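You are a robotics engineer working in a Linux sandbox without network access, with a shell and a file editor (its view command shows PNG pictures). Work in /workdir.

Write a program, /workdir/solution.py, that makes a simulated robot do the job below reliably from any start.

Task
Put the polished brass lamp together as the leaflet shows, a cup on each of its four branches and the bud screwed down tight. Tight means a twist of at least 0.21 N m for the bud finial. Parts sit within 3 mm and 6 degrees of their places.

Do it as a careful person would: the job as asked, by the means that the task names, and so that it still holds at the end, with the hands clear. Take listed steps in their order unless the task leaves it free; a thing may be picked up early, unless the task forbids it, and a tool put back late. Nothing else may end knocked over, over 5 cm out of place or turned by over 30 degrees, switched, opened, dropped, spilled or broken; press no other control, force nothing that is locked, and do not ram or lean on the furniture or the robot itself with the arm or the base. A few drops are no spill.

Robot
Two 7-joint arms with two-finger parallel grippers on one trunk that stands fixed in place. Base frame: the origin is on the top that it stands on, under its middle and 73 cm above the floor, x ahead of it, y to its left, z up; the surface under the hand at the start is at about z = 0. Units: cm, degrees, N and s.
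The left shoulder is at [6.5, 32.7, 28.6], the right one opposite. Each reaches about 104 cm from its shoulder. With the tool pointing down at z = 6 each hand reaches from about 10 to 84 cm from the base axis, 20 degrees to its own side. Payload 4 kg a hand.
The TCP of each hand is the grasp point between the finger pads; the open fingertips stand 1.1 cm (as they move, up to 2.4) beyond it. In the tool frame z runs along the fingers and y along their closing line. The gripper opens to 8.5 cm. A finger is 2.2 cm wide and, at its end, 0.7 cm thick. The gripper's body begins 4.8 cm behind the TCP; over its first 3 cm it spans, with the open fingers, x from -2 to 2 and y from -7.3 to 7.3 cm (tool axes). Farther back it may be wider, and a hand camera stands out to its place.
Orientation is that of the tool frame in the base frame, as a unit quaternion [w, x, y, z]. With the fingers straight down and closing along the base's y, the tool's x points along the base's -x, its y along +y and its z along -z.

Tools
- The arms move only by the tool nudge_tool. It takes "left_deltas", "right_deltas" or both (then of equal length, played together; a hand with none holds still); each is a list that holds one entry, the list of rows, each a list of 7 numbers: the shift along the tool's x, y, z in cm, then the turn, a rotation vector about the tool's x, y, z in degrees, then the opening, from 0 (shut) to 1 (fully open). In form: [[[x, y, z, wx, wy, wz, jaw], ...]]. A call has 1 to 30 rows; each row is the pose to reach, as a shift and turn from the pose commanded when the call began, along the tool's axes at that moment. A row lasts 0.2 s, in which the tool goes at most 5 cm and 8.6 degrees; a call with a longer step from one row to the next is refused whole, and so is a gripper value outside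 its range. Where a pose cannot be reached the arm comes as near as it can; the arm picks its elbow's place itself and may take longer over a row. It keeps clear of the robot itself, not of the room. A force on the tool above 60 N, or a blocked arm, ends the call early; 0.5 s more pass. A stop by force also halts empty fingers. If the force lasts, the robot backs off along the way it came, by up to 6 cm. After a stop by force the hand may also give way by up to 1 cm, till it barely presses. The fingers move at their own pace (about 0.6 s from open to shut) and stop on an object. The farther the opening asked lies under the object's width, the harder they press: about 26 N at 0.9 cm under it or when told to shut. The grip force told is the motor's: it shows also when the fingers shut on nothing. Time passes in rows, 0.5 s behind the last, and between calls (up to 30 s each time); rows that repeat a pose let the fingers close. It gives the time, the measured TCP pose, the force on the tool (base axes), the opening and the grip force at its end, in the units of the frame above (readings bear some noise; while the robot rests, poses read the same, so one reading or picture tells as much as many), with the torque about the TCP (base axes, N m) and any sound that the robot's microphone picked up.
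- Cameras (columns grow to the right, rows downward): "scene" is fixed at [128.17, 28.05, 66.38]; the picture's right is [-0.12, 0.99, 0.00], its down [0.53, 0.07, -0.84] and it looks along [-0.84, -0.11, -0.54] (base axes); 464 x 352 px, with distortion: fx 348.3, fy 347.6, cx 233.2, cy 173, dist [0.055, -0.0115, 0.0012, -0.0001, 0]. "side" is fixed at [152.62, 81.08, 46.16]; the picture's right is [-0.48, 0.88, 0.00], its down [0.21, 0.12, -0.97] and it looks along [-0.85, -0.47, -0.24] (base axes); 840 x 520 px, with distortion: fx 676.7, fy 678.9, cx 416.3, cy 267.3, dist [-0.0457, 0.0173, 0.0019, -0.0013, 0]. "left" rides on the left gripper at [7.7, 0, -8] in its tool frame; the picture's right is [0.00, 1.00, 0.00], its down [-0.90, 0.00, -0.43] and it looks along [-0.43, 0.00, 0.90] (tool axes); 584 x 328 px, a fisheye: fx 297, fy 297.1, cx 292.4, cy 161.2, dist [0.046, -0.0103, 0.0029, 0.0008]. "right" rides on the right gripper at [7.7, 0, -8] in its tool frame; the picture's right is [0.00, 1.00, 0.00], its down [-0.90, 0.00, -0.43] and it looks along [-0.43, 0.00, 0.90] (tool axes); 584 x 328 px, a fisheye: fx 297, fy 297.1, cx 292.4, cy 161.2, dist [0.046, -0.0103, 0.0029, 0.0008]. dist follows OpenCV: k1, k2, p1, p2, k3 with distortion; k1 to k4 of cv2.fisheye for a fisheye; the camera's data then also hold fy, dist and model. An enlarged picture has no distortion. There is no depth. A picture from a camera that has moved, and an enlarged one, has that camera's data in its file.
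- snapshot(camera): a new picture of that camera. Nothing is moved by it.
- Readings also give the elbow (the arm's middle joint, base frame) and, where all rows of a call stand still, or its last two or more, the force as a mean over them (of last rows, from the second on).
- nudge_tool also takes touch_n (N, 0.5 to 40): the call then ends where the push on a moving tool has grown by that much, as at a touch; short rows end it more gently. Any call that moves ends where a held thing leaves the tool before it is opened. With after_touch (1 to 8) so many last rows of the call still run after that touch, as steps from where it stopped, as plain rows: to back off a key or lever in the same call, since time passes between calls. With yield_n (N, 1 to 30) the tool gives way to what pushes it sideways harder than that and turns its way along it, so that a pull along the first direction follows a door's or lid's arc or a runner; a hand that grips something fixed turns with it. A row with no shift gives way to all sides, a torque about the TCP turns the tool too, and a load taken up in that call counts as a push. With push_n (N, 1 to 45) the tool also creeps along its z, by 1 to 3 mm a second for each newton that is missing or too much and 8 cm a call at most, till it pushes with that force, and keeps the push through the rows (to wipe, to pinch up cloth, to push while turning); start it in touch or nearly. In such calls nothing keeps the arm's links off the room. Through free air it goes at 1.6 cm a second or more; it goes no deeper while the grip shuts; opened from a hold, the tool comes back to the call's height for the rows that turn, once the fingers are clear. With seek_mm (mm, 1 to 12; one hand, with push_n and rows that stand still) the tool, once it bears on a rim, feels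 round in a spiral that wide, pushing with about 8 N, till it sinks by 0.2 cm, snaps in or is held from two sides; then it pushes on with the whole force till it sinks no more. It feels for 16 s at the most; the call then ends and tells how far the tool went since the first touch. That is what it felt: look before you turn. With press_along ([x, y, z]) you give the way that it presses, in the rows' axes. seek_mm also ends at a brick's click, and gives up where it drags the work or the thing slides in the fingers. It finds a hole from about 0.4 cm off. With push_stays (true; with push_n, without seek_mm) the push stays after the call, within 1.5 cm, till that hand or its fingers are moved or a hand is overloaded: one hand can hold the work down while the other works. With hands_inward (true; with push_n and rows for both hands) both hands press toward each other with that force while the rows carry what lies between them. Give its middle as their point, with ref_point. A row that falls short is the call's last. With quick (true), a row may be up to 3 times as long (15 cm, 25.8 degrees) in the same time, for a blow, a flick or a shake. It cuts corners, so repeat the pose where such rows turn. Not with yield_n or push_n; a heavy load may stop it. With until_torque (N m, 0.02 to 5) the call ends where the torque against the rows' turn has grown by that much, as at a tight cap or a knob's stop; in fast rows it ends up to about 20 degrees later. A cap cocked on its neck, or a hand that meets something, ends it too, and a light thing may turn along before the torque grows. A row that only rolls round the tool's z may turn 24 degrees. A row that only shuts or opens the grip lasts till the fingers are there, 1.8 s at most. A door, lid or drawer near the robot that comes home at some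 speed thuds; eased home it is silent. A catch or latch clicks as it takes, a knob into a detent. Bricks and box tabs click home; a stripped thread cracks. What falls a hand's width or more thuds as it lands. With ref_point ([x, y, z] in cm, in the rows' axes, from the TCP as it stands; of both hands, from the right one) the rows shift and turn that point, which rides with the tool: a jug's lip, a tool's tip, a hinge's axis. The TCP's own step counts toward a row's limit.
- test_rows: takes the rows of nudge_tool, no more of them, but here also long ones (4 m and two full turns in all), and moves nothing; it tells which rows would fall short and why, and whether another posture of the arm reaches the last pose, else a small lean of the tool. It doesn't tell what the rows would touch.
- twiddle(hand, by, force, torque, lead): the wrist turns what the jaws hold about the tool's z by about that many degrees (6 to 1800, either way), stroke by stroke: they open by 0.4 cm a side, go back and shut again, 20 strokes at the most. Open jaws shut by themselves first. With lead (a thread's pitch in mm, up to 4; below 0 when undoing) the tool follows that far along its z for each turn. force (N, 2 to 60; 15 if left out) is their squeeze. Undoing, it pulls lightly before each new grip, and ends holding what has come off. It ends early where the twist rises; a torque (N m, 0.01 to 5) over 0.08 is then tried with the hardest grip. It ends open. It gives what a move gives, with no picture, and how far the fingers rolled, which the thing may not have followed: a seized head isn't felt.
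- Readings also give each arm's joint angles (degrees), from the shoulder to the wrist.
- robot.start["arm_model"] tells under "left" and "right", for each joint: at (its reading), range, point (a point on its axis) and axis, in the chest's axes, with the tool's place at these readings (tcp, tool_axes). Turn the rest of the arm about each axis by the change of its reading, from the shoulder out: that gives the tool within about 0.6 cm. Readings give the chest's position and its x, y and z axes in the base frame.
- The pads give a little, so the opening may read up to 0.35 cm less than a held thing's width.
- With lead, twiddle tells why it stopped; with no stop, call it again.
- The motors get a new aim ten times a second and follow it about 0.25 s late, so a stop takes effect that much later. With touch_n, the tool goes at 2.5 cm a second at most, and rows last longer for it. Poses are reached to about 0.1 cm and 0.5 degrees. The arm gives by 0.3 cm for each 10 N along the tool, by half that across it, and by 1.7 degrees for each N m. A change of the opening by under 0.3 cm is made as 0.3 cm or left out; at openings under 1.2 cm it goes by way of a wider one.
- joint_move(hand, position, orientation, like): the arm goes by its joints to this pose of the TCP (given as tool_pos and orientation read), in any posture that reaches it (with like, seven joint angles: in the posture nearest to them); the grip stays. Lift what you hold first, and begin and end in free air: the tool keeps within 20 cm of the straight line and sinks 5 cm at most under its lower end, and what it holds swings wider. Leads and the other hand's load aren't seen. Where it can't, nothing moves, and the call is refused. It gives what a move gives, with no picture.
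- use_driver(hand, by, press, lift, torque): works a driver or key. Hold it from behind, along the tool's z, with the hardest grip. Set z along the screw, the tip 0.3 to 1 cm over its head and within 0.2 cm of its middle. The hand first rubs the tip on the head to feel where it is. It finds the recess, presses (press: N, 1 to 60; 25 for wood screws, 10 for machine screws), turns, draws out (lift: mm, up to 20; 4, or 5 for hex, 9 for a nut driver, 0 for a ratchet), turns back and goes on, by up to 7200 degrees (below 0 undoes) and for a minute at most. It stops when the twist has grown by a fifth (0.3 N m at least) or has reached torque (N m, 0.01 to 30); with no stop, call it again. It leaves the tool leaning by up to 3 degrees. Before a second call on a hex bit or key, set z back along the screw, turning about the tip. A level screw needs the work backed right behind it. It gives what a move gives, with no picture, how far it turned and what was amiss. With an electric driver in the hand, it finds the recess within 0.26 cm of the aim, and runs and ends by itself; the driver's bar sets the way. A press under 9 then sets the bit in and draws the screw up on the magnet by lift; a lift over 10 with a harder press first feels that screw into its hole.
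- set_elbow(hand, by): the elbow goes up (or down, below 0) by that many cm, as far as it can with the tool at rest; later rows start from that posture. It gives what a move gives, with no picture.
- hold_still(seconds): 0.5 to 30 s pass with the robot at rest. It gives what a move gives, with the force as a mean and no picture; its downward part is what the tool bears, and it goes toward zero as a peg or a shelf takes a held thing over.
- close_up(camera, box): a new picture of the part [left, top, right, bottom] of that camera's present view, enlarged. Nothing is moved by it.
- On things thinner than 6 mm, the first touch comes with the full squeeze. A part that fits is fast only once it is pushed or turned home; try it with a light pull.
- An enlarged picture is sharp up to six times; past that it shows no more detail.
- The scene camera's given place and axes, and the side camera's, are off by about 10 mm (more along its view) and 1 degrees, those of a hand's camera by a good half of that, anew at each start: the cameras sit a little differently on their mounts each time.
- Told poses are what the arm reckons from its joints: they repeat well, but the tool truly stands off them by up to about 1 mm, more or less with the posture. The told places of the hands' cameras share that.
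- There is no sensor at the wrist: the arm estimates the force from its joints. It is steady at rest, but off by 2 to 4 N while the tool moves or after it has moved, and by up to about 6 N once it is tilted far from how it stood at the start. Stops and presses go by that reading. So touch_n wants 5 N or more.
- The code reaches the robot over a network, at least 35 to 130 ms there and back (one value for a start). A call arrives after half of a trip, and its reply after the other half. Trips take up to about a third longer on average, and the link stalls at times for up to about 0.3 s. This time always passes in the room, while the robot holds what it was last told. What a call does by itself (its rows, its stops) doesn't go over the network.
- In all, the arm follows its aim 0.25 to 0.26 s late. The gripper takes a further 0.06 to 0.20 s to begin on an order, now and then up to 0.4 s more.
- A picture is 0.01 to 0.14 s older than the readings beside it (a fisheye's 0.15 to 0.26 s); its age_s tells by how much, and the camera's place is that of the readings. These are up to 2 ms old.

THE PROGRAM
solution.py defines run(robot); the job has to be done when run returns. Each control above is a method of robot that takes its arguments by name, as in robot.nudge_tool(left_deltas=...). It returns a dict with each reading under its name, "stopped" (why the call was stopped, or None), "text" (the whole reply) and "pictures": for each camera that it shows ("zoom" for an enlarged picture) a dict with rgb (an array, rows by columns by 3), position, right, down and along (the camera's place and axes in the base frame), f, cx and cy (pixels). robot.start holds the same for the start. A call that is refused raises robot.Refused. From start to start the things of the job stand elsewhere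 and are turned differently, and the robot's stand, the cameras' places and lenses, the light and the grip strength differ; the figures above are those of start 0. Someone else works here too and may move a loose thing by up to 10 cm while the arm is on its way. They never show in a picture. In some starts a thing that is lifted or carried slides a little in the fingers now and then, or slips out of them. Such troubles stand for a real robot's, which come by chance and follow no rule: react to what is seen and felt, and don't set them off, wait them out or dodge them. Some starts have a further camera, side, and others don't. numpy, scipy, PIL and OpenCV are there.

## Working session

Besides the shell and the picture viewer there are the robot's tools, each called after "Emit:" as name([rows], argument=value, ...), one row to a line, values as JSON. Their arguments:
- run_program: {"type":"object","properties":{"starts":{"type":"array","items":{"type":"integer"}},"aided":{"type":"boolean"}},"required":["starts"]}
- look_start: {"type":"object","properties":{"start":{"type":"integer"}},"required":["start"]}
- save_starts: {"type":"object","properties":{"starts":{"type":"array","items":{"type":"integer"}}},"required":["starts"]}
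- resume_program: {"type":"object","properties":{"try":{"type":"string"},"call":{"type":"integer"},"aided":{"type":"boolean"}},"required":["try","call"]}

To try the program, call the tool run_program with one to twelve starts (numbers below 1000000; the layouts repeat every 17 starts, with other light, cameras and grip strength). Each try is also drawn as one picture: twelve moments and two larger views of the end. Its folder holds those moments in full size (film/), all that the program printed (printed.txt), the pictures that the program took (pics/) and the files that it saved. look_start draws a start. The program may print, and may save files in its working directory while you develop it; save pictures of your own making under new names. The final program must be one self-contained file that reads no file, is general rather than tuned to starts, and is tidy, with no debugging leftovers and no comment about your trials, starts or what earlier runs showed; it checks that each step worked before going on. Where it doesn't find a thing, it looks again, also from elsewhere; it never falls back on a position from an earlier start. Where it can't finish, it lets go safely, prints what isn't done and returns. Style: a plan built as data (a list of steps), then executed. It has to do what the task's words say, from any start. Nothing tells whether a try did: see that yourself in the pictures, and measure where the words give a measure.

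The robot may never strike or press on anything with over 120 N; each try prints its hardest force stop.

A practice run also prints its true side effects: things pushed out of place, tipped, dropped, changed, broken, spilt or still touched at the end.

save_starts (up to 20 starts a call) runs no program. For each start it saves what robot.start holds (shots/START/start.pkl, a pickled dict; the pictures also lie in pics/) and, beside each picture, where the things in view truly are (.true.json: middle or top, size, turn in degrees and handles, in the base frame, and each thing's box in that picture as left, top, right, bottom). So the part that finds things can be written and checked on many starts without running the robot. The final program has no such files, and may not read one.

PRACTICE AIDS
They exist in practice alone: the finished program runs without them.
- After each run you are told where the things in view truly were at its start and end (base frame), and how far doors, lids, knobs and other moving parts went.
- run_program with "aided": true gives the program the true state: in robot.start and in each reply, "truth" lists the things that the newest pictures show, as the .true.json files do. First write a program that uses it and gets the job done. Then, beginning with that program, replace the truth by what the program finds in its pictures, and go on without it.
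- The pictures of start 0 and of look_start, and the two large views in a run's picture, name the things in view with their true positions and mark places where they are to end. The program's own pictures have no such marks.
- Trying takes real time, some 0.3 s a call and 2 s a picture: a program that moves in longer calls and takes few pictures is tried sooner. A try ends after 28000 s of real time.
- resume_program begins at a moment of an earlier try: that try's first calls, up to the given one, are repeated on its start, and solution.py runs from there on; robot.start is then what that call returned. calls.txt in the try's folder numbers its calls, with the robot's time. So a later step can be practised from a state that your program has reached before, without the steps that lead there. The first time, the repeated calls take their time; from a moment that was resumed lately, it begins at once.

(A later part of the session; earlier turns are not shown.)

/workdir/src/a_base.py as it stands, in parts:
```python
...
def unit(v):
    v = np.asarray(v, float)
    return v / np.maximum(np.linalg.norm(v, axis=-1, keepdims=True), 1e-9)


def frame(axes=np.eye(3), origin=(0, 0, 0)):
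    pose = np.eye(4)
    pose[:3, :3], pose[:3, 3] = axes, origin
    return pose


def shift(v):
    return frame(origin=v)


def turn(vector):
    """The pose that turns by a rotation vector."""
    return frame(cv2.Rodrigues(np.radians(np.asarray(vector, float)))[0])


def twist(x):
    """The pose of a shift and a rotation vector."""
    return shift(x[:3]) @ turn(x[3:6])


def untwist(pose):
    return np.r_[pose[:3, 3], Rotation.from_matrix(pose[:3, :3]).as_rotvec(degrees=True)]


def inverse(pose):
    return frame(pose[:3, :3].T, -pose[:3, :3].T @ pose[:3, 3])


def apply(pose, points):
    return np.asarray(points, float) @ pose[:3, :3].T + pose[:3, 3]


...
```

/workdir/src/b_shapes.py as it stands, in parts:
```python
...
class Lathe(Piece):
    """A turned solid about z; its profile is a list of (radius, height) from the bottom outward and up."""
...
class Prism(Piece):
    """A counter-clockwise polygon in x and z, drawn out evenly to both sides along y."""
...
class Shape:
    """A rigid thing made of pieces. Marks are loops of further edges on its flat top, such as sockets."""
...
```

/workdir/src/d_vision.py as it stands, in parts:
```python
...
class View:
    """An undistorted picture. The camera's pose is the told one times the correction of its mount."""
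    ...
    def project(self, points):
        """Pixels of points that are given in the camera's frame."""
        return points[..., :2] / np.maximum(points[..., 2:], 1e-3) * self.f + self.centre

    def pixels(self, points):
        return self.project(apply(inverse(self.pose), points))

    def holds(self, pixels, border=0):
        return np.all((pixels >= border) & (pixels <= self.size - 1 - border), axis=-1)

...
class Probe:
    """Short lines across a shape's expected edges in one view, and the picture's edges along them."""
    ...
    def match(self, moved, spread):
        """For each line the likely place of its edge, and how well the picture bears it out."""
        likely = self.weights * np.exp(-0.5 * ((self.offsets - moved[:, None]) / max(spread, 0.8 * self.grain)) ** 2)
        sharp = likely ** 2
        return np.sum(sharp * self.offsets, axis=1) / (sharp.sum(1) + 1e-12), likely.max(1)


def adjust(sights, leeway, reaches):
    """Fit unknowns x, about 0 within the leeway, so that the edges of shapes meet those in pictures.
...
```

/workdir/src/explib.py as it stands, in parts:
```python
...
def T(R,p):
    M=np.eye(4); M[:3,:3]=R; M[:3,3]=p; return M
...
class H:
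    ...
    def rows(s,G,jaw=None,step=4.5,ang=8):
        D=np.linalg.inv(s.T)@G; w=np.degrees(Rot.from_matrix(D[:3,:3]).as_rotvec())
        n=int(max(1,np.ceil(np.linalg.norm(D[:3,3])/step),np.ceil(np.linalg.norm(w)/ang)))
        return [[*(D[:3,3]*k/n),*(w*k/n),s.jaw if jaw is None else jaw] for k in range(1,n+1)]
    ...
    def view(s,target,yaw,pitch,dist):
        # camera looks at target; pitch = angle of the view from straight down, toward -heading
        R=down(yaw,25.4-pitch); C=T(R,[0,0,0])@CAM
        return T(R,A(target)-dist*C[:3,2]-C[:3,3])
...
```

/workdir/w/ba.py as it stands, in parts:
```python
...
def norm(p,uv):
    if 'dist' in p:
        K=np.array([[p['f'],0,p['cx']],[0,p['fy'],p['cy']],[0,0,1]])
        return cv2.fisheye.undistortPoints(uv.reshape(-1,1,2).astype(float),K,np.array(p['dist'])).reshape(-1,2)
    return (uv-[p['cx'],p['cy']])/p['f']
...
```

View /workdir/w/m.png

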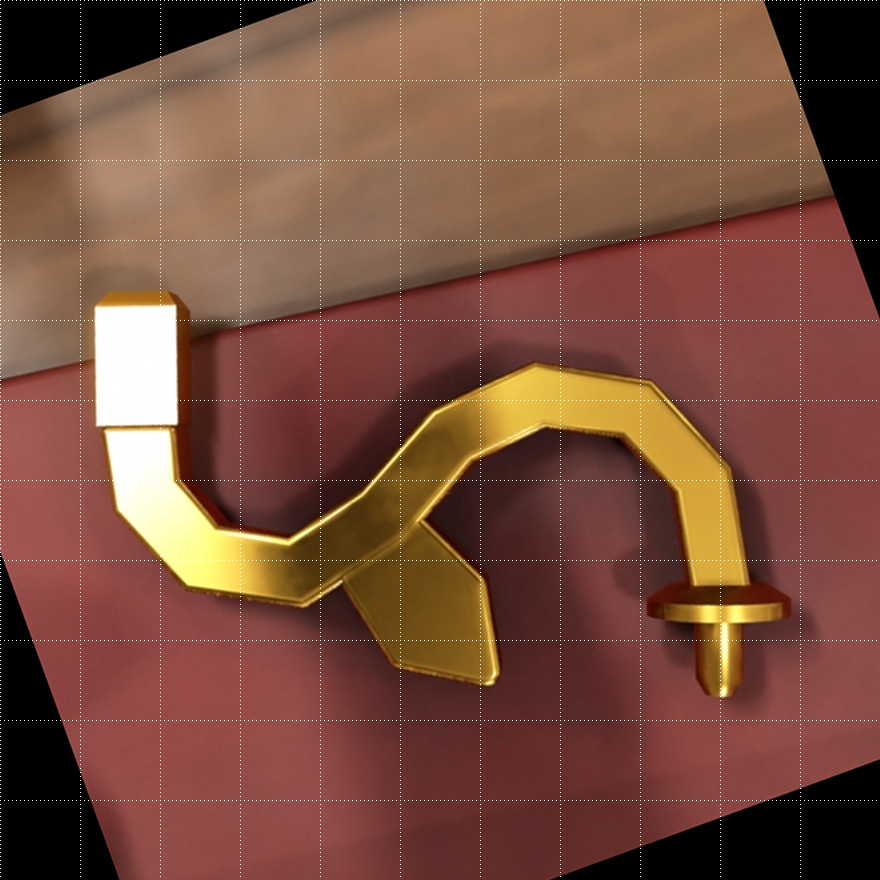

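```bash
cd /workdir; cat > src/c_parts.py <<'E'
# ---------------------------------------------------------------------------------------------------- parts

BORE = 0.45
SOCKET_RADIUS = 1.95
PIN = np.array([7.3, 0, 2.4])       # where a cup sits, from the top of the branch's tenon


def bored(*outside):
    return Lathe([(BORE, 0), *outside, (BORE, outside[-1][1])])


FOOT = Shape(
    "foot",
    Lathe([(0, 0), (6.8, 0), (6.8, 0.6), (6.2, 0.8), (6.1, 1.3), (4.6, 2.3), (2.1, 3.3), (1.2, 4.3), (1.9, 4.7),
           (1.9, 5), (0, 5)], step=0.35),
    Lathe([(0, 5), (0.4, 5), (0.4, 20.05), (0.27, 20.2), (0, 20.2)], step=0.3, brass=False))
STOUT = Shape("stout stem", bored((1.65, 0), (1.65, 0.4), (1.24, 0.75), (2.05, 1.45), (2.05, 2.65), (1.15, 3.4),
                                  (1.55, 3.7), (1.55, 4)))
HUB = Shape("hub", bored((2.7, 0), (3, 0.3), (3, 2.2)), marks=[
    apply(turn(90 * k * Z), [(SOCKET_RADIUS + a * 0.54, b * 0.44, 2.2) for a, b in ((1, 1), (-1, 1), (-1, -1), (1, -1))])
    for k in range(4)])
SLIM = Shape("slim stem", bored((1.2, 0), (1.2, 0.3), (0.8, 0.6), (0.8, 1.9), (1.15, 2.2), (0.8, 2.5), (1.25, 3.3),
                                (1.25, 4.5), (0.95, 5)))
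DISH = Shape("dish", bored((2, 0), (3.6, 0.45), (4.3, 1.2), (4.15, 1.25), (3.5, 0.65), (2, 0.3), (1.05, 0.3), (1.05, 2.4)))
BUD = Shape("bud", Lathe([(0, 0), (1.1, 0), (1.1, 0.3), (1.55, 0.6), (1.55, 1.8), (0.75, 2.3), (1.12, 3.05), (0.75, 3.9),
                          (0.1, 5.2), (0, 5.2)]))
CUP = Shape(
    "cup",
    Lathe([(0, 0), (1.2, 0), (1.2, 0.2), (0.68, 0.5), (0.68, 1.2), (2.1, 1.8), (2.1, 2.8), (1.9, 2.8), (1.9, 2.0),
           (0.4, 1.5), (0, 1.5)]),
    Lathe([(0, 1.5), (0.35, 1.5), (0.1, 2.8), (0, 2.8)], brass=False))
BRANCH = Shape(
    "branch",
    Prism([(-0.35, -1.7), (0.35, -1.7), (0.5, -1.5), (0.5, 0), (-0.5, 0), (-0.5, -1.5)], 0.8),
    Prism([(-0.41, 0), (0.46, 0), (0.49, 0.69), (1.01, 1.26), (1.93, 1.45), (2.83, 0.85), (3.7, -0.18), (5, -0.79),
           (6.44, -0.58), (7.44, 0.55), (7.64, 2.05), (6.94, 2.05), (6.78, 0.8), (6.11, 0.13), (5.1, 0), (4.21, 0.4),
           (3.55, 1.18), (4.34, 1.93), (4.5, 3.25), (3.25, 2.99), (2.58, 1.94), (2.09, 2.25), (0.63, 2), (-0.25, 1.06)], 0.7),
    Lathe([(0, 1.95), (0.4, 1.95), (0.9, 2.2), (0.9, 2.4), (0.28, 2.4), (0.28, 3.2), (0.17, 3.4), (0, 3.4)], shift(PIN[0] * X)))


def fingertip(width):
    """How far the fingertips stand beyond the TCP; they swing forward as they close."""
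    return np.sqrt(5.715 ** 2 - (width / 2 - 0.49) ** 2) - 3.25


@lru_cache(maxsize=64)
def fingers(width):
    """Both fingers with their links, in the tool's frame."""
    y, tip = width / 2, fingertip(width)
    knuckle = (5.7 + 0.141 * width, -5.5 - 0.36 * width)
    pad = [(y, tip), (y, tip - 3.8), (y + 1.3, tip - 3.8), (y + 1.3, tip - 1.1), (y + 1.15, tip - 0.65),
           (y + 0.7, tip - 0.65), (y + 0.7, tip)]
    links = [(y + 0.1, tip - 3.8), (y + 0.1, tip - 4.9), (0.7, -8.4), (knuckle[0] - 1, knuckle[1] - 0.8), knuckle,
             (y + 2.75, tip - 4.4), (y + 1.3, tip - 3.5)]
    return Shape("fingers", *(Prism(corners, thickness, turn(side * Z), step=0.6, brass=False)
                              for side in (90, -90) for corners, thickness in ((pad, 2.2), (links, 3.2))))


E
cat > w/dev.py <<'E'
import sys, pickle, time, glob, json, os
os.chdir('/workdir')
_src=''.join(open(f).read() for f in sorted(glob.glob('/workdir/src/[a-z]_*.py')))
open('/workdir/w/_all.py','w').write(_src); exec(compile(_src,'/workdir/w/_all.py','exec'))
np.set_printoptions(suppress=True,linewidth=200,precision=3)
def mkview(p,mount):
    told=frame(Rotation.from_matrix(np.column_stack([p[k] for k in ('right','down','along')])).as_matrix(),p['position'])
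    v=View(p,mount,(fingers(round(p['w'],1)),inverse(told@mount)@p['T'])); v.p=p; return v
def draw(view,items,scale=1,crop=None,im=None):
    if im is None: im=view.rgb[:,:,::-1].copy()
    box=(0,0,*view.size)
    if crop:
        sh,pose=items[0]; c=view.pixels(apply(pose,sh.middle)); r=crop*view.f/apply(inverse(view.pose)@pose,sh.middle)[2]; box=(c[0]-r,c[1]-r,2*r,2*r)
    k=scale/box[2] if scale>10 else scale
    M=np.array([[k,0,-box[0]*k],[0,k,-box[1]*k]]); im=cv2.warpAffine(im,M,(int(round(box[2]*k)),int(round(box[3]*k))),flags=cv2.INTER_CUBIC)
    for sh,pose in items:
        pr=Probe(view,sh,inverse(view.pose)@pose,.12)
        if not pr.count: continue
        pl,tr=pr.match(np.zeros(pr.count),.03)
        for a,t in zip(pr.at,tr): cv2.circle(im,tuple(np.int32((a-box[:2])*k*16)),14,(0,255,0) if t>.2 else (255,0,255),-1,cv2.LINE_AA,4)
    return im
def tile(ims,cols,name='w/m.png'):
    h=max(i.shape[0] for i in ims); w=max(i.shape[1] for i in ims)
    ims=[cv2.copyMakeBorder(i,0,h-i.shape[0],0,w-i.shape[1],0) for i in ims]; ims+=[ims[0]*0]*(-len(ims)%cols)
    cv2.imwrite(name,np.vstack([np.hstack(ims[k:k+cols]) for k in range(0,len(ims),cols)]))
def calib(views,things,mount,rounds=((1.5,1,.6),COARSE)):
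    # things: [(shape,pose,leeway)]
    for reaches in rounds:
        def sights(x):
            m=mount@twist(x[:6]); return [(v,s,inverse(v.told@m)@p@twist(x[6+6*k:12+6*k]),()) for k,(s,p,l) in enumerate(things) for v in views if v.holds(v.pixels(apply(p,s.middle)),-100)]
        x,sup=adjust(sights,[1,1,1,1.5,1.5,1.5]+[a for t in things for a in t[2]],reaches)
        mount[:]=mount@twist(x[:6]); things=[(s,p@twist(x[6+6*k:12+6*k]),l) for k,(s,p,l) in enumerate(things)]
    return things,sup
def reshape(sightings,piece,reach=.2):
    # least-squares shifts of a piece's corners; sightings: (view,shape,pose)
    O=piece.profile if isinstance(piece,Lathe) else piece.section; n=len(O.corners); rows=[];rhs=[];ws=[]
    for v,sh,pose in sightings:
        rel=inverse(v.pose)@pose; pr=Probe(v,sh,rel,reach)
        if not pr.count: continue
        pl,tr=pr.match(np.zeros(pr.count),reach*.4); P=apply(piece.back,pr.points)
        if isinstance(piece,Lathe): q=np.c_[np.hypot(P[:,0],P[:,1]),P[:,2]]; e1=unit(P*[1,1,0]); ok=np.ones(len(P),bool)
        else: q=P[:,[0,2]]; e1=P*0+X; ok=abs(P[:,1])<piece.half+1e-6
        s=np.clip(np.einsum('nkj,kj->nk',q[:,None]-O.corners,O.sides)/np.maximum((O.sides**2).sum(1),1e-9),0,1); d=np.linalg.norm(q[:,None]-O.corners-s[...,None]*O.sides,axis=2)
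        k=d.argmin(1); s=s[np.arange(len(k)),k]; ok&=d.min(1)<1e-3
        def J(e): return np.sum((v.project(apply(rel,pr.points+1e-3*e@piece.pose[:3,:3].T))-pr.at)*pr.across,1)*pr.pixel/1e-3
        j1,j2,j3=J(e1),J(P*0+Z),J(np.sign(P[:,1:2])*Y)
        for i in np.flatnonzero(ok):
            r=np.zeros(2*n+1); r[2*k[i]:2*k[i]+2]+=(1-s[i])*np.array([j1[i],j2[i]]); k2=(k[i]+1)%n; r[2*k2:2*k2+2]+=s[i]*np.array([j1[i],j2[i]])
            if isinstance(piece,Prism): r[-1]=j3[i]
            rows.append(r); rhs.append(pl[i]); ws.append(tr[i]/(tr[i]+.25))
    Jm,b,w=map(np.array,(rows,rhs,ws)); x=np.zeros(2*n+1)
    for it in range(15):
        ww=w/(1+((Jm@x-b)/.025)**2); N=(Jm.T*ww)@Jm; x=np.linalg.solve(N+np.eye(2*n+1)*.5,Jm.T@(ww*b))
    for c,d,m in zip(O.corners,x[:-1].reshape(-1,2),np.diag(N)[:-1].reshape(-1,2)): print('  ',c,'->',(c+d).round(3),m.round())
    if isinstance(piece,Prism): print('   thickness',2*(piece.half+x[-1]))
    return O.corners+x[:-1].reshape(-1,2)
FLAT=(1,1,.01,.05,.05,.01)
E
cat > w/t1.py <<'E'
exec(open('/workdir/w/dev.py').read())
L=pickle.load(open('runs/008_start8/log.pkl','rb')); ims=[]; S=[]; M={}
for side in ('left','right'):
    m=np.eye(4); V=[mkview(p,m) for p in L if p['side']==side and p['tag'] in('foot','footbase','tip')]
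    t=time.time(); th,sup=calib(V,[(FOOT,shift([32.9,-19.7,0]),FLAT)],m); print(side,untwist(m),untwist(th[0][1]),sup,time.time()-t); M[side]=m
    for k in range(0,len(V),3):
        p,s=fit(V[k:k+3],FOOT,th[0][1],(.2,.2,.1,.3,.3,.01),NEAR); print('  ',untwist(inverse(th[0][1])@p),s); S+=[(v,FOOT,p) for v in V[k:k+3]]
for pc in FOOT.pieces: reshape(S,pc,.3)
pickle.dump(M,open('w/mount8.pkl','wb'))
tile([draw(v,[(s,p)],500) for v,s,p in (S[1],S[4],S[16],S[17],S[19],S[18])],3)
E
python3 w/t1.py
```

```text
left [-0.408 -0.303 -0.301 -0.086 -0.704  0.516] [ 32.878 -19.607  -0.003   0.06   -0.003  -0.   ] 0.3897403350980616 0.6387858390808105
   [-0.018  0.03   0.043 -0.101  0.013 -0.   ] 0.3692731811430182
   [ 0.011 -0.012 -0.029  0.016  0.048  0.   ] 0.4465688082418104
   [ 0.013  0.008 -0.028  0.003 -0.019 -0.   ] 0.41644752469704643
   [ 0.006  0.007  0.002  0.027  0.007 -0.   ] 0.4359849912802419
   [ 0.006  0.004 -0.018 -0.022 -0.064  0.   ] 0.3043636522841464
right [ 0.265 -0.626  0.093  0.353  0.471 -0.03 ] [ 32.993 -19.716   0.004   0.059  -0.097  -0.   ] 0.44151778081994464 0.8037939071655273
   [-0.008 -0.003  0.061  0.014 -0.023  0.   ] 0.4088450953205359
   [-0.011 -0.006  0.004 -0.011  0.032 -0.   ] 0.4493555874150459
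   [ 0.034 -0.017 -0.076 -0.014 -0.03   0.   ] 0.4396373436515027
   [ 0.001 -0.006  0.004 -0.024 -0.01   0.   ] 0.4630357335235137
   [ 0.024 -0.001  0.021 -0.011  0.015 -0.   ] 0.469307075623349
   [-0.001 -0.     0.025  0.084  0.02   0.   ] 0.4757831963036241
   [0. 0.] -> [0. 0.] [0. 0.]
   [6.8 0. ] -> [ 6.796 -0.185] [465.  55.]
   [6.8 0.6] -> [6.796 0.616] [1207.  155.]
   [6.2 0.8] -> [6.152 0.97 ] [701.  29.]
   [6.1 1.3] -> [6.114 1.269] [1142.  136.]
   [4.6 2.3] -> [4.622 2.334] [0. 0.]
   [2.1 3.3] -> [2.136 3.215] [30.  5.]
   [1.2 4.3] -> [1.229 4.271] [1. 4.]
   [1.9 4.7] -> [1.885 4.761] [166.  20.]
   [1.9 5. ] -> [1.935 5.143] [281.  15.]
   [0. 5.] -> [-0.  5.] [0. 0.]
   [0. 5.] -> [0. 5.] [0. 0.]
   [0.4 5. ] -> [0.393 5.   ] [391.   0.]
   [ 0.4  20.05] -> [ 0.392 20.037] [774.  30.]
   [ 0.27 20.2 ] -> [ 0.304 20.18 ] [236.  49.]
   [ 0.  20.2] -> [ 0.  20.2] [0. 0.]
```

View /workdir/w/m.png

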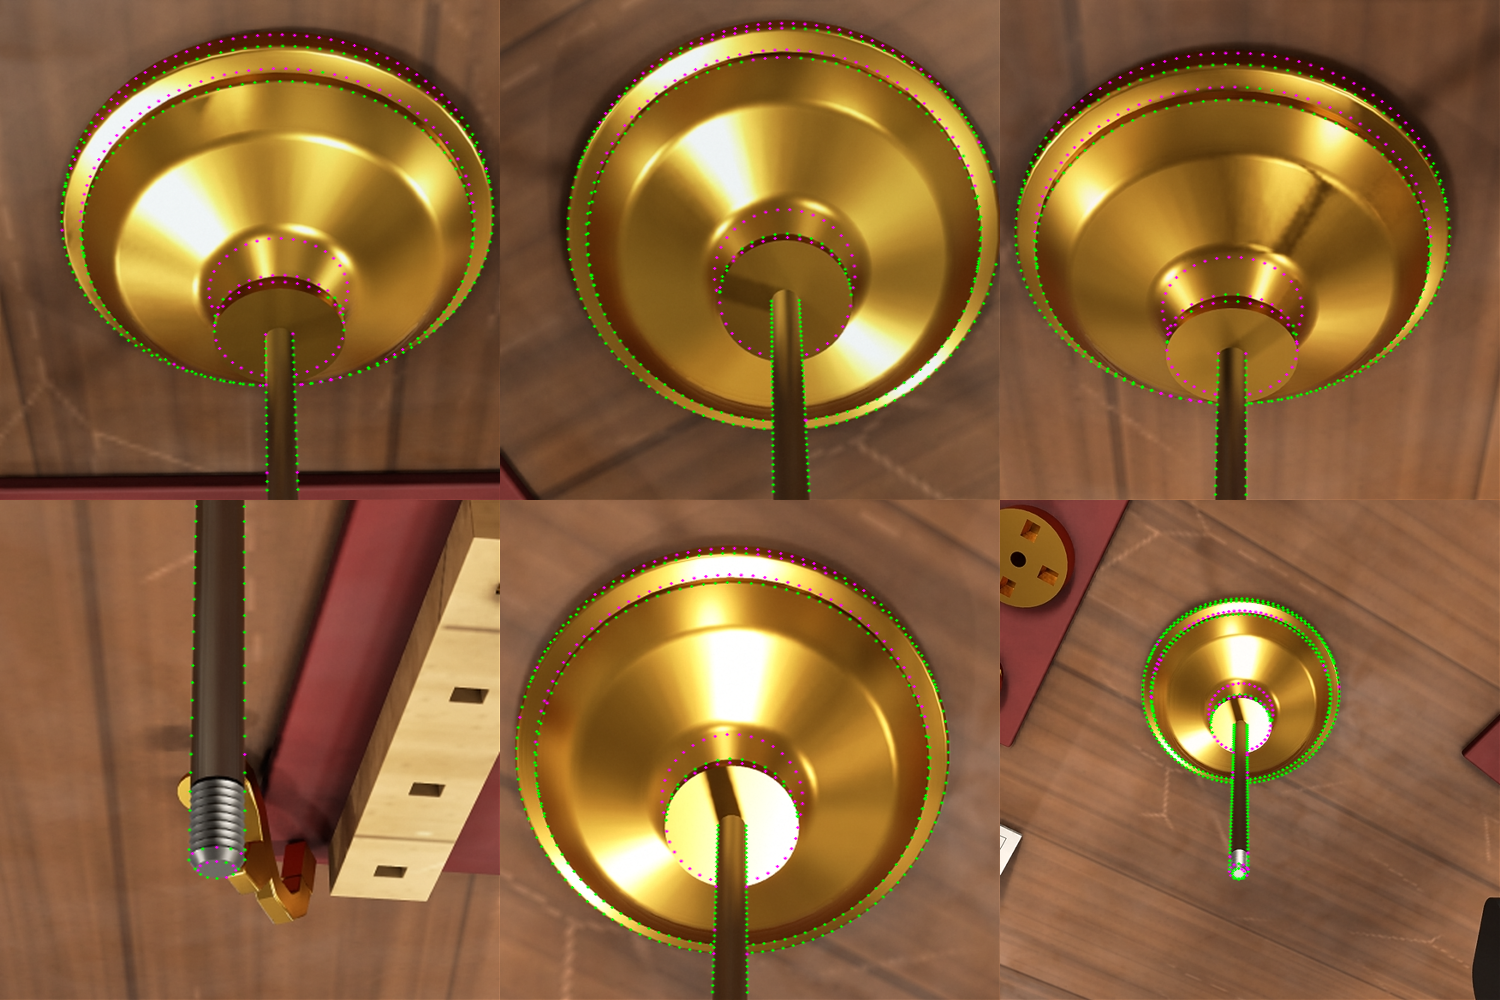

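```bash
cd /workdir; cat > w/t2.py <<'E'
exec(open('/workdir/w/dev.py').read())
import io, contextlib
L=pickle.load(open('runs/008_start8/log.pkl','rb')); M={'left':np.eye(4),'right':np.eye(4)}
VV={s:[mkview(p,M[s]) for p in L if p['side']==s and p['tag'] in('foot','footbase','tip')] for s in M}
prof=[(0, 0), (6.8, 0), (6.8, 0.6), (6.15, 1.0), (6.1, 1.3), (4.8, 2.4), (2.3, 3.3), (1.4, 4.3), (1.95, 4.9),(1.95, 5.2), (0, 5.2)]
rod=[(0, 5.2), (0.4, 5.2), (0.4, 20.0), (0.29, 20.2), (0, 20.2)]
for it in range(5):
    F=Shape('f',Lathe(prof,step=.35),Lathe(rod,step=.3,brass=False)); S=[]
    for side,V in VV.items():
        th,sup=calib(V,[(F,shift([32.9,-19.7,0]),FLAT)],M[side]); print(side,untwist(M[side]),untwist(th[0][1]),sup)
        for k in range(0,len(V),3):
            p,s=fit(V[k:k+3],F,th[0][1],(.2,.2,.03,.3,.3,.01),NEAR); S+=[(v,F,p) for v in V[k:k+3]]
    with contextlib.redirect_stdout(sys.stdout if it==4 else io.StringIO()):
        new=reshape(S,F.pieces[0],.25 if it<3 else .12); reshape(S,F.pieces[1],.12)
    new[[0,-1],0]=0; new[:2,1]=0; new[1,0]=new[2,0]; new[-1,1]=new[-2,1]; prof=[tuple(x) for x in new]
pickle.dump(M,open('w/mount8.pkl','wb'))
j=json.load(open('runs/002_start5/pics/004_zoom.json')); j['rgb']=cv2.imread('runs/002_start5/pics/004_zoom.png')[:,:,::-1]
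v=View(j,np.eye(4),(fingers(1),shift([99,0,0])))
p=shift([20.9,-5.6,0]); ray=unit(apply(v.pose,[(397-v.centre[0])/v.f,(437-v.centre[1])/v.f,1])-v.pose[:3,3]); p[:3,3]=v.pose[:3,3]+ray*np.linalg.norm(v.pose[:3,3]-p[:3,3])-.6*Z
p,s=fit([v],F,p,(3,3,3,2,2,2),(1,.6,.4,.2,.12)); reshape([(v,F,p)],F.pieces[0],.2)
tile([draw(v,[(F,p)],2)[580:1020,480:1120],draw(S[16][0],[(F,S[16][2])],520)[:440]],2)
E
python3 w/t2.py
```

```text
left [-0.405 -0.245 -0.225 -0.021 -0.713  0.513] [ 32.869 -19.609  -0.006   0.064   0.013  -0.   ] 0.3786210415479792
right [ 0.264 -0.613  0.144  0.358  0.473 -0.034] [ 32.989 -19.714   0.007   0.068  -0.084  -0.   ] 0.4212532088659533
left [-0.399 -0.23  -0.158 -0.008 -0.721  0.54 ] [ 32.869 -19.61   -0.009   0.06    0.011  -0.   ] 0.40786835438427815
right [ 0.272 -0.611  0.187  0.357  0.461 -0.011] [ 32.99  -19.714   0.008   0.068  -0.087  -0.   ] 0.45065069380637035
left [-0.4   -0.215 -0.118  0.003 -0.719  0.53 ] [ 32.868 -19.609  -0.01    0.065   0.015  -0.   ] 0.43004700672133195
right [ 0.264 -0.595  0.233  0.372  0.472 -0.027] [ 32.991 -19.714   0.002   0.068  -0.085   0.   ] 0.4644830318753514
left [-0.404 -0.203 -0.082  0.01  -0.713  0.519] [ 32.869 -19.608  -0.01    0.068   0.016  -0.   ] 0.43504282202521716
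right [ 0.257 -0.586  0.279  0.378  0.48  -0.052] [ 32.992 -19.713  -0.001   0.07   -0.088   0.   ] 0.4656971642243031
left [-0.401 -0.173 -0.063  0.048 -0.716  0.511] [ 32.869 -19.609  -0.016   0.064   0.022  -0.   ] 0.4368728185889333
right [ 0.255 -0.585  0.294  0.377  0.482 -0.062] [ 32.993 -19.713  -0.001   0.07   -0.09    0.   ] 0.4704046224197102
   [0. 0.] -> [ 0. -0.] [0. 0.]
   [6.764 0.   ] -> [ 6.781 -0.018] [452.  59.]
   [6.764 0.693] -> [6.759 0.706] [1172.  148.]
   [6.116 1.043] -> [6.114 1.05 ] [734.  51.]
   [6.086 1.328] -> [6.078 1.353] [1092.  127.]
   [4.969 2.419] -> [4.972 2.418] [486.  74.]
   [2.407 3.27 ] -> [2.415 3.255] [138.  15.]
   [1.442 4.338] -> [1.449 4.352] [ 9. 12.]
   [1.867 4.798] -> [1.871 4.814] [129.  20.]
   [1.903 5.361] -> [1.901 5.372] [422.  63.]
   [0.    5.361] -> [0.    5.361] [0. 0.]
   [0.  5.2] -> [0.  5.2] [0. 0.]
   [0.4 5.2] -> [0.392 5.2  ] [372.   0.]
   [ 0.4 20. ] -> [ 0.393 20.012] [781.  22.]
   [ 0.29 20.2 ] -> [ 0.299 20.179] [261.  53.]
   [ 0.  20.2] -> [ 0.  20.2] [0. 0.]
   [0. 0.] -> [-0.  0.] [0. 0.]
   [6.764 0.   ] -> [ 6.783 -0.002] [18. 27.]
   [6.764 0.693] -> [6.75  0.711] [14. 14.]
   [6.116 1.043] -> [6.098 1.006] [16. 22.]
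   [6.086 1.328] -> [6.08  1.368] [15. 17.]
   [4.969 2.419] -> [4.998 2.364] [10. 18.]
   [2.407 3.27 ] -> [2.326 3.291] [2. 3.]
   [1.442 4.338] -> [1.424 4.343] [2. 5.]
   [1.867 4.798] -> [1.843 4.798] [4. 3.]
   [1.903 5.361] -> [1.906 5.391] [ 7. 12.]
   [0.    5.361] -> [0.    5.361] [0. 0.]Traceback (most recent call last):
  File "/workdir/w/t2.py", line 21, in <module>
    tile([draw(v,[(F,p)],2)[580:1020,480:1120],draw(S[16][0],[(F,S[16][2])],520)[:440]],2)
          ~~~~^^^^^^^^^^^^^
  File "<string>", line 15, in draw
cv2.error: OpenCV(4.12.0) /io/opencv/modules/imgproc/src/imgwarp.cpp:2729: error: (-215:Assertion failed) (M0.type() == CV_32F || M0.type() == CV_64F) && M0.rows == 2 && M0.cols == 3 in function 'warpAffine'
```

View /workdir/w/m.png

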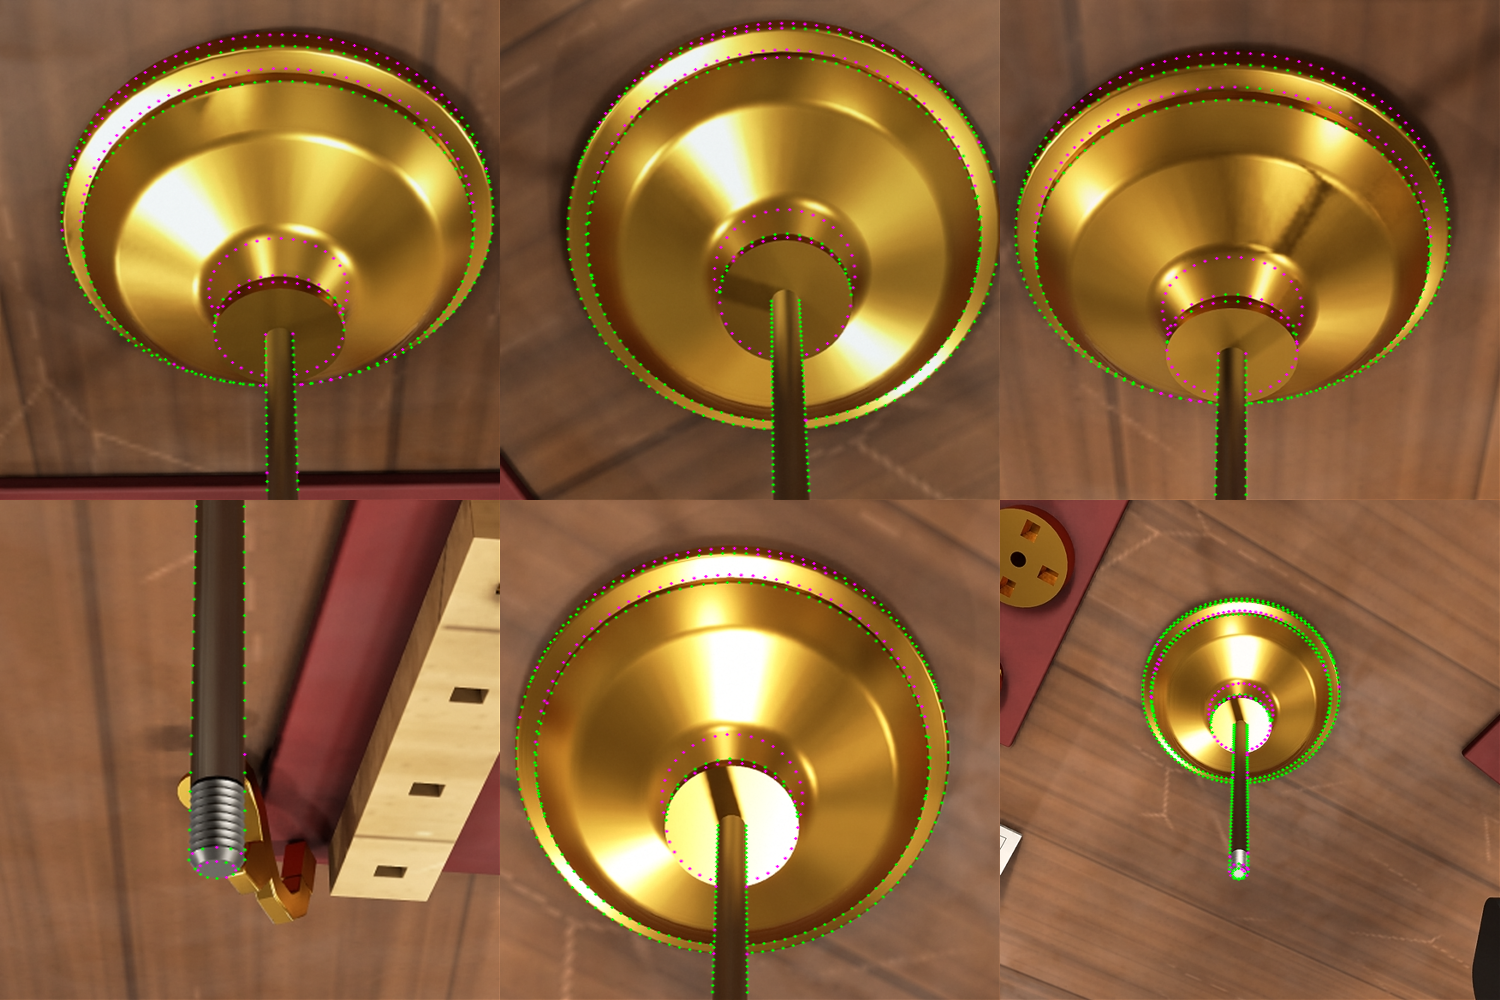

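```bash
cd /workdir; sed -i 's/M=np.array(\[\[k,0,-box\[0\]\*k\],\[0,k,-box\[1\]\*k\]\])/M=np.array([[k,0,-box[0]*k],[0,k,-box[1]*k]],float)/' w/dev.py
python3 - <<'E'
s=open('/workdir/src/c_parts.py').read()
a=s.index('    Lathe([(0, 0), (6.8, 0)'); b=s.index('STOUT =')
s=s[:a]+'''    Lathe([(0, 0), (6.78, 0), (6.77, 0.7), (6.11, 1.05), (6.08, 1.37), (4.98, 2.4), (2.4, 3.28), (1.44, 4.35),
           (1.87, 4.8), (1.9, 5.4), (0, 5.4)], step=0.35),
    Lathe([(0, 5.4), (0.395, 5.4), (0.395, 20.02), (0.3, 20.2), (0, 20.2)], step=0.3, brass=False))
'''+s[b:]
open('/workdir/src/c_parts.py','w').write(s)
E
cat > w/t3.py <<'E'
exec(open('/workdir/w/dev.py').read())
import io, contextlib
L4=pickle.load(open('runs/004_start5/log.pkl','rb')); L6=pickle.load(open('runs/006_start6/log.pkl','rb')); L8=pickle.load(open('runs/008_start8/log.pkl','rb')); M8=pickle.load(open('w/mount8.pkl','rb'))
m=np.eye(4); V4=[mkview(p,m) for p in L4 if p['tag']!='wide']
th=[(HUB,shift([31,-26,.8]),(1,1,.01,.05,.05,5)),(STOUT,shift([38.9,-24.4,.8]),FLAT),(DISH,shift([40.4,-46,.8]),FLAT),(CUP,shift([29,-35.5,.8]),FLAT)]
th,sup=calib([v for v in V4 if v.p['tag']=='board'],th,m,((1.5,1,.6),COARSE,COARSE)); print(untwist(m),sup,[untwist(t[1]) for t in th])
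ims=[]
def sideview(n,sh,dz):
    p=[p for p in L6 if p['tag']==n+' side'][0]; v=View(p,np.eye(4),(fingers(1),shift([99,0,0]))); best=None
    c=apply(p['other'],[0,0,dz])
    for a,b in product((-.6,0,.6),repeat=2):
        q,s=fit([v],sh,shift(c-sh.middle+[a,0,b]),(1,1,1,1,1,1))
        if best is None or s>best[1]: best=q,s
    return v,best[0]
def held(n,sh,dz):
    p=[p for p in L6 if p['tag']==n+' own'][0]; v=mkview(p,np.eye(4)); best=None; c=apply(p['T'],[0,0,dz])
    for a,b,d in product((-.6,0,.6),(-.6,0,.6),(0,30,60) if sh is HUB else (0,)):
        q,s=fit([v],sh,shift(c-sh.middle+[a,0,b])@turn(d*Z),(1,1,1,1,1,20))
        if best is None or s>best[1]: best=q,s
    return v,best[0]
def best(views,sh,poses):
    return max((fit(views,sh,p) for p in poses),key=lambda r:r[1])[0]
lying=lambda sh,c,tilt:[shift(c)@turn(a*Z)@turn(tilt*Y)@shift(-sh.middle) for a in range(0,360,20)]
jobs=[]
for (sh,pose,_),n,dz in zip(th,('branch hub','stout lamp stem','crown dish','wick cup'),(1.1,1.4,1.0,1.4)):
    jobs.append((sh,[(v,pose) for v in V4 if v.p['tag']==n]+[sideview(n,sh,dz),held(n,sh,dz)]))
vb=[v for v in V4 if v.p['tag']=='bud finial']; pb=best(vb[:6],BUD,lying(BUD,[48.7,-36.9,1.2],106)); print('bud',apply(pb,BUD.middle),pb[:3,2])
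jobs.append((BUD,[(v,pb) for v in vb]+[sideview('bud finial',BUD,-.3),held('bud finial',BUD,-.3)]))
vb=[v for v in V4 if v.p['tag']=='slim lamp stem']; pb=best(vb[:6],SLIM,lying(SLIM,[12.6,-25.2,1.2],88)); print('slim',apply(pb,SLIM.middle),pb[:3,2])
v8=[mkview(p,M8['right']) for p in L8 if p['tag']=='slim']; p8=fit(v8,SLIM,shift([23.6,-37.3,.8]))[0]
jobs.append((SLIM,[(v,pb) for v in vb]+[(v,p8) for v in v8[::-1]]))
for sh,S in jobs:
    profs=[pc.profile.corners.copy() for pc in sh.pieces]; marks=sh.marks; H=profs[0][:,1].max(); print(sh.name)
    for it in range(5):
        s2=Shape('x',*[Lathe([tuple(c) for c in pr],brass=pc.brass,step=.12) for pr,pc in zip(profs,sh.pieces)]); s2.marks=marks
        S=[(v,fit([v],s2,p,(.1,.1,.1,.3,.3,.5) if i<len(S)-2 or sh is SLIM else (.5,.5,.5,1,1,1),NEAR)[0]) for i,(v,p) in enumerate(S)]
        with contextlib.redirect_stdout(io.StringIO()):
            new=reshape([(v,s2,p) for v,p in S+[S[-2]]*4],s2.pieces[0],.2 if it<2 else .1)
        old=profs[0]; new[old[:,0]==0,0]=0; new[old[:,1]==0,1]=0; new[old[:,1]==H,1]=H
        if old[0,0]>0: new[0,0]=new[-1,0]
        profs[0]=new
    print('  ',[tuple(c) for c in new.round(2).tolist()])
    ims.append([draw(v,[(s2,p)],290,sh.radius*1.1) for v,p in (S[6],S[-2],S[-1])])
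tile([i[k] for k in range(3) for i in ims],6)
E
time python3 w/t3.py
```

```text
[-0.636 -0.211 -0.529 -0.24   0.215 -1.155] 0.34082318418599866 [array([ 30.995, -25.806,   0.793,  -0.022,  -0.003,   0.321]), array([ 38.937, -24.172,   0.805,  -0.003,   0.008,   0.   ]), array([ 40.553, -45.849,   0.83 ,  -0.007,  -0.003,  -0.   ]), array([ 29.004, -35.301,   0.807,  -0.012,  -0.004,  -0.   ])]
bud [ 48.896 -36.697   1.167] [-0.239 -0.936 -0.26 ]
slim [ 12.497 -25.136   1.393] [-0.992 -0.115  0.043]
hub
   [(0.45, 0.0), (2.8, 0.0), (2.96, 0.29), (2.96, 2.2), (0.45, 2.2)]
stout stem
   [(0.44, 0.0), (1.68, 0.0), (1.69, 0.4), (1.3, 0.7), (2.07, 1.47), (2.07, 2.74), (1.17, 3.41), (1.58, 3.69), (1.6, 4.0), (0.44, 4.0)]
dish
   [(0.45, 0.0), (2.01, 0.0), (3.61, 0.44), (4.3, 1.26), (4.16, 1.21), (3.5, 0.66), (2.0, 0.3), (1.09, 0.28), (1.09, 2.4), (0.45, 2.4)]
cup
   [(0.0, 0.0), (1.18, 0.0), (1.18, 0.2), (0.66, 0.49), (0.67, 1.2), (2.17, 1.81), (2.11, 2.8), (1.92, 2.8), (1.96, 1.74), (0.4, 1.5), (0.0, 1.5)]
bud
   [(0.0, 0.0), (1.09, 0.0), (1.08, 0.3), (1.49, 0.6), (1.47, 1.81), (0.77, 2.3), (1.15, 3.1), (0.71, 3.94), (0.13, 5.2), (0.0, 5.2)]
slim stem
   [(0.44, 0.0), (1.2, 0.0), (1.2, 0.37), (0.79, 0.67), (0.79, 1.98), (1.15, 2.28), (0.79, 2.57), (1.29, 3.27), (1.29, 4.59), (1.08, 5.0), (0.44, 5.0)]
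real	0m21.472s
user	0m23.587s
sys	0m0.738s
```

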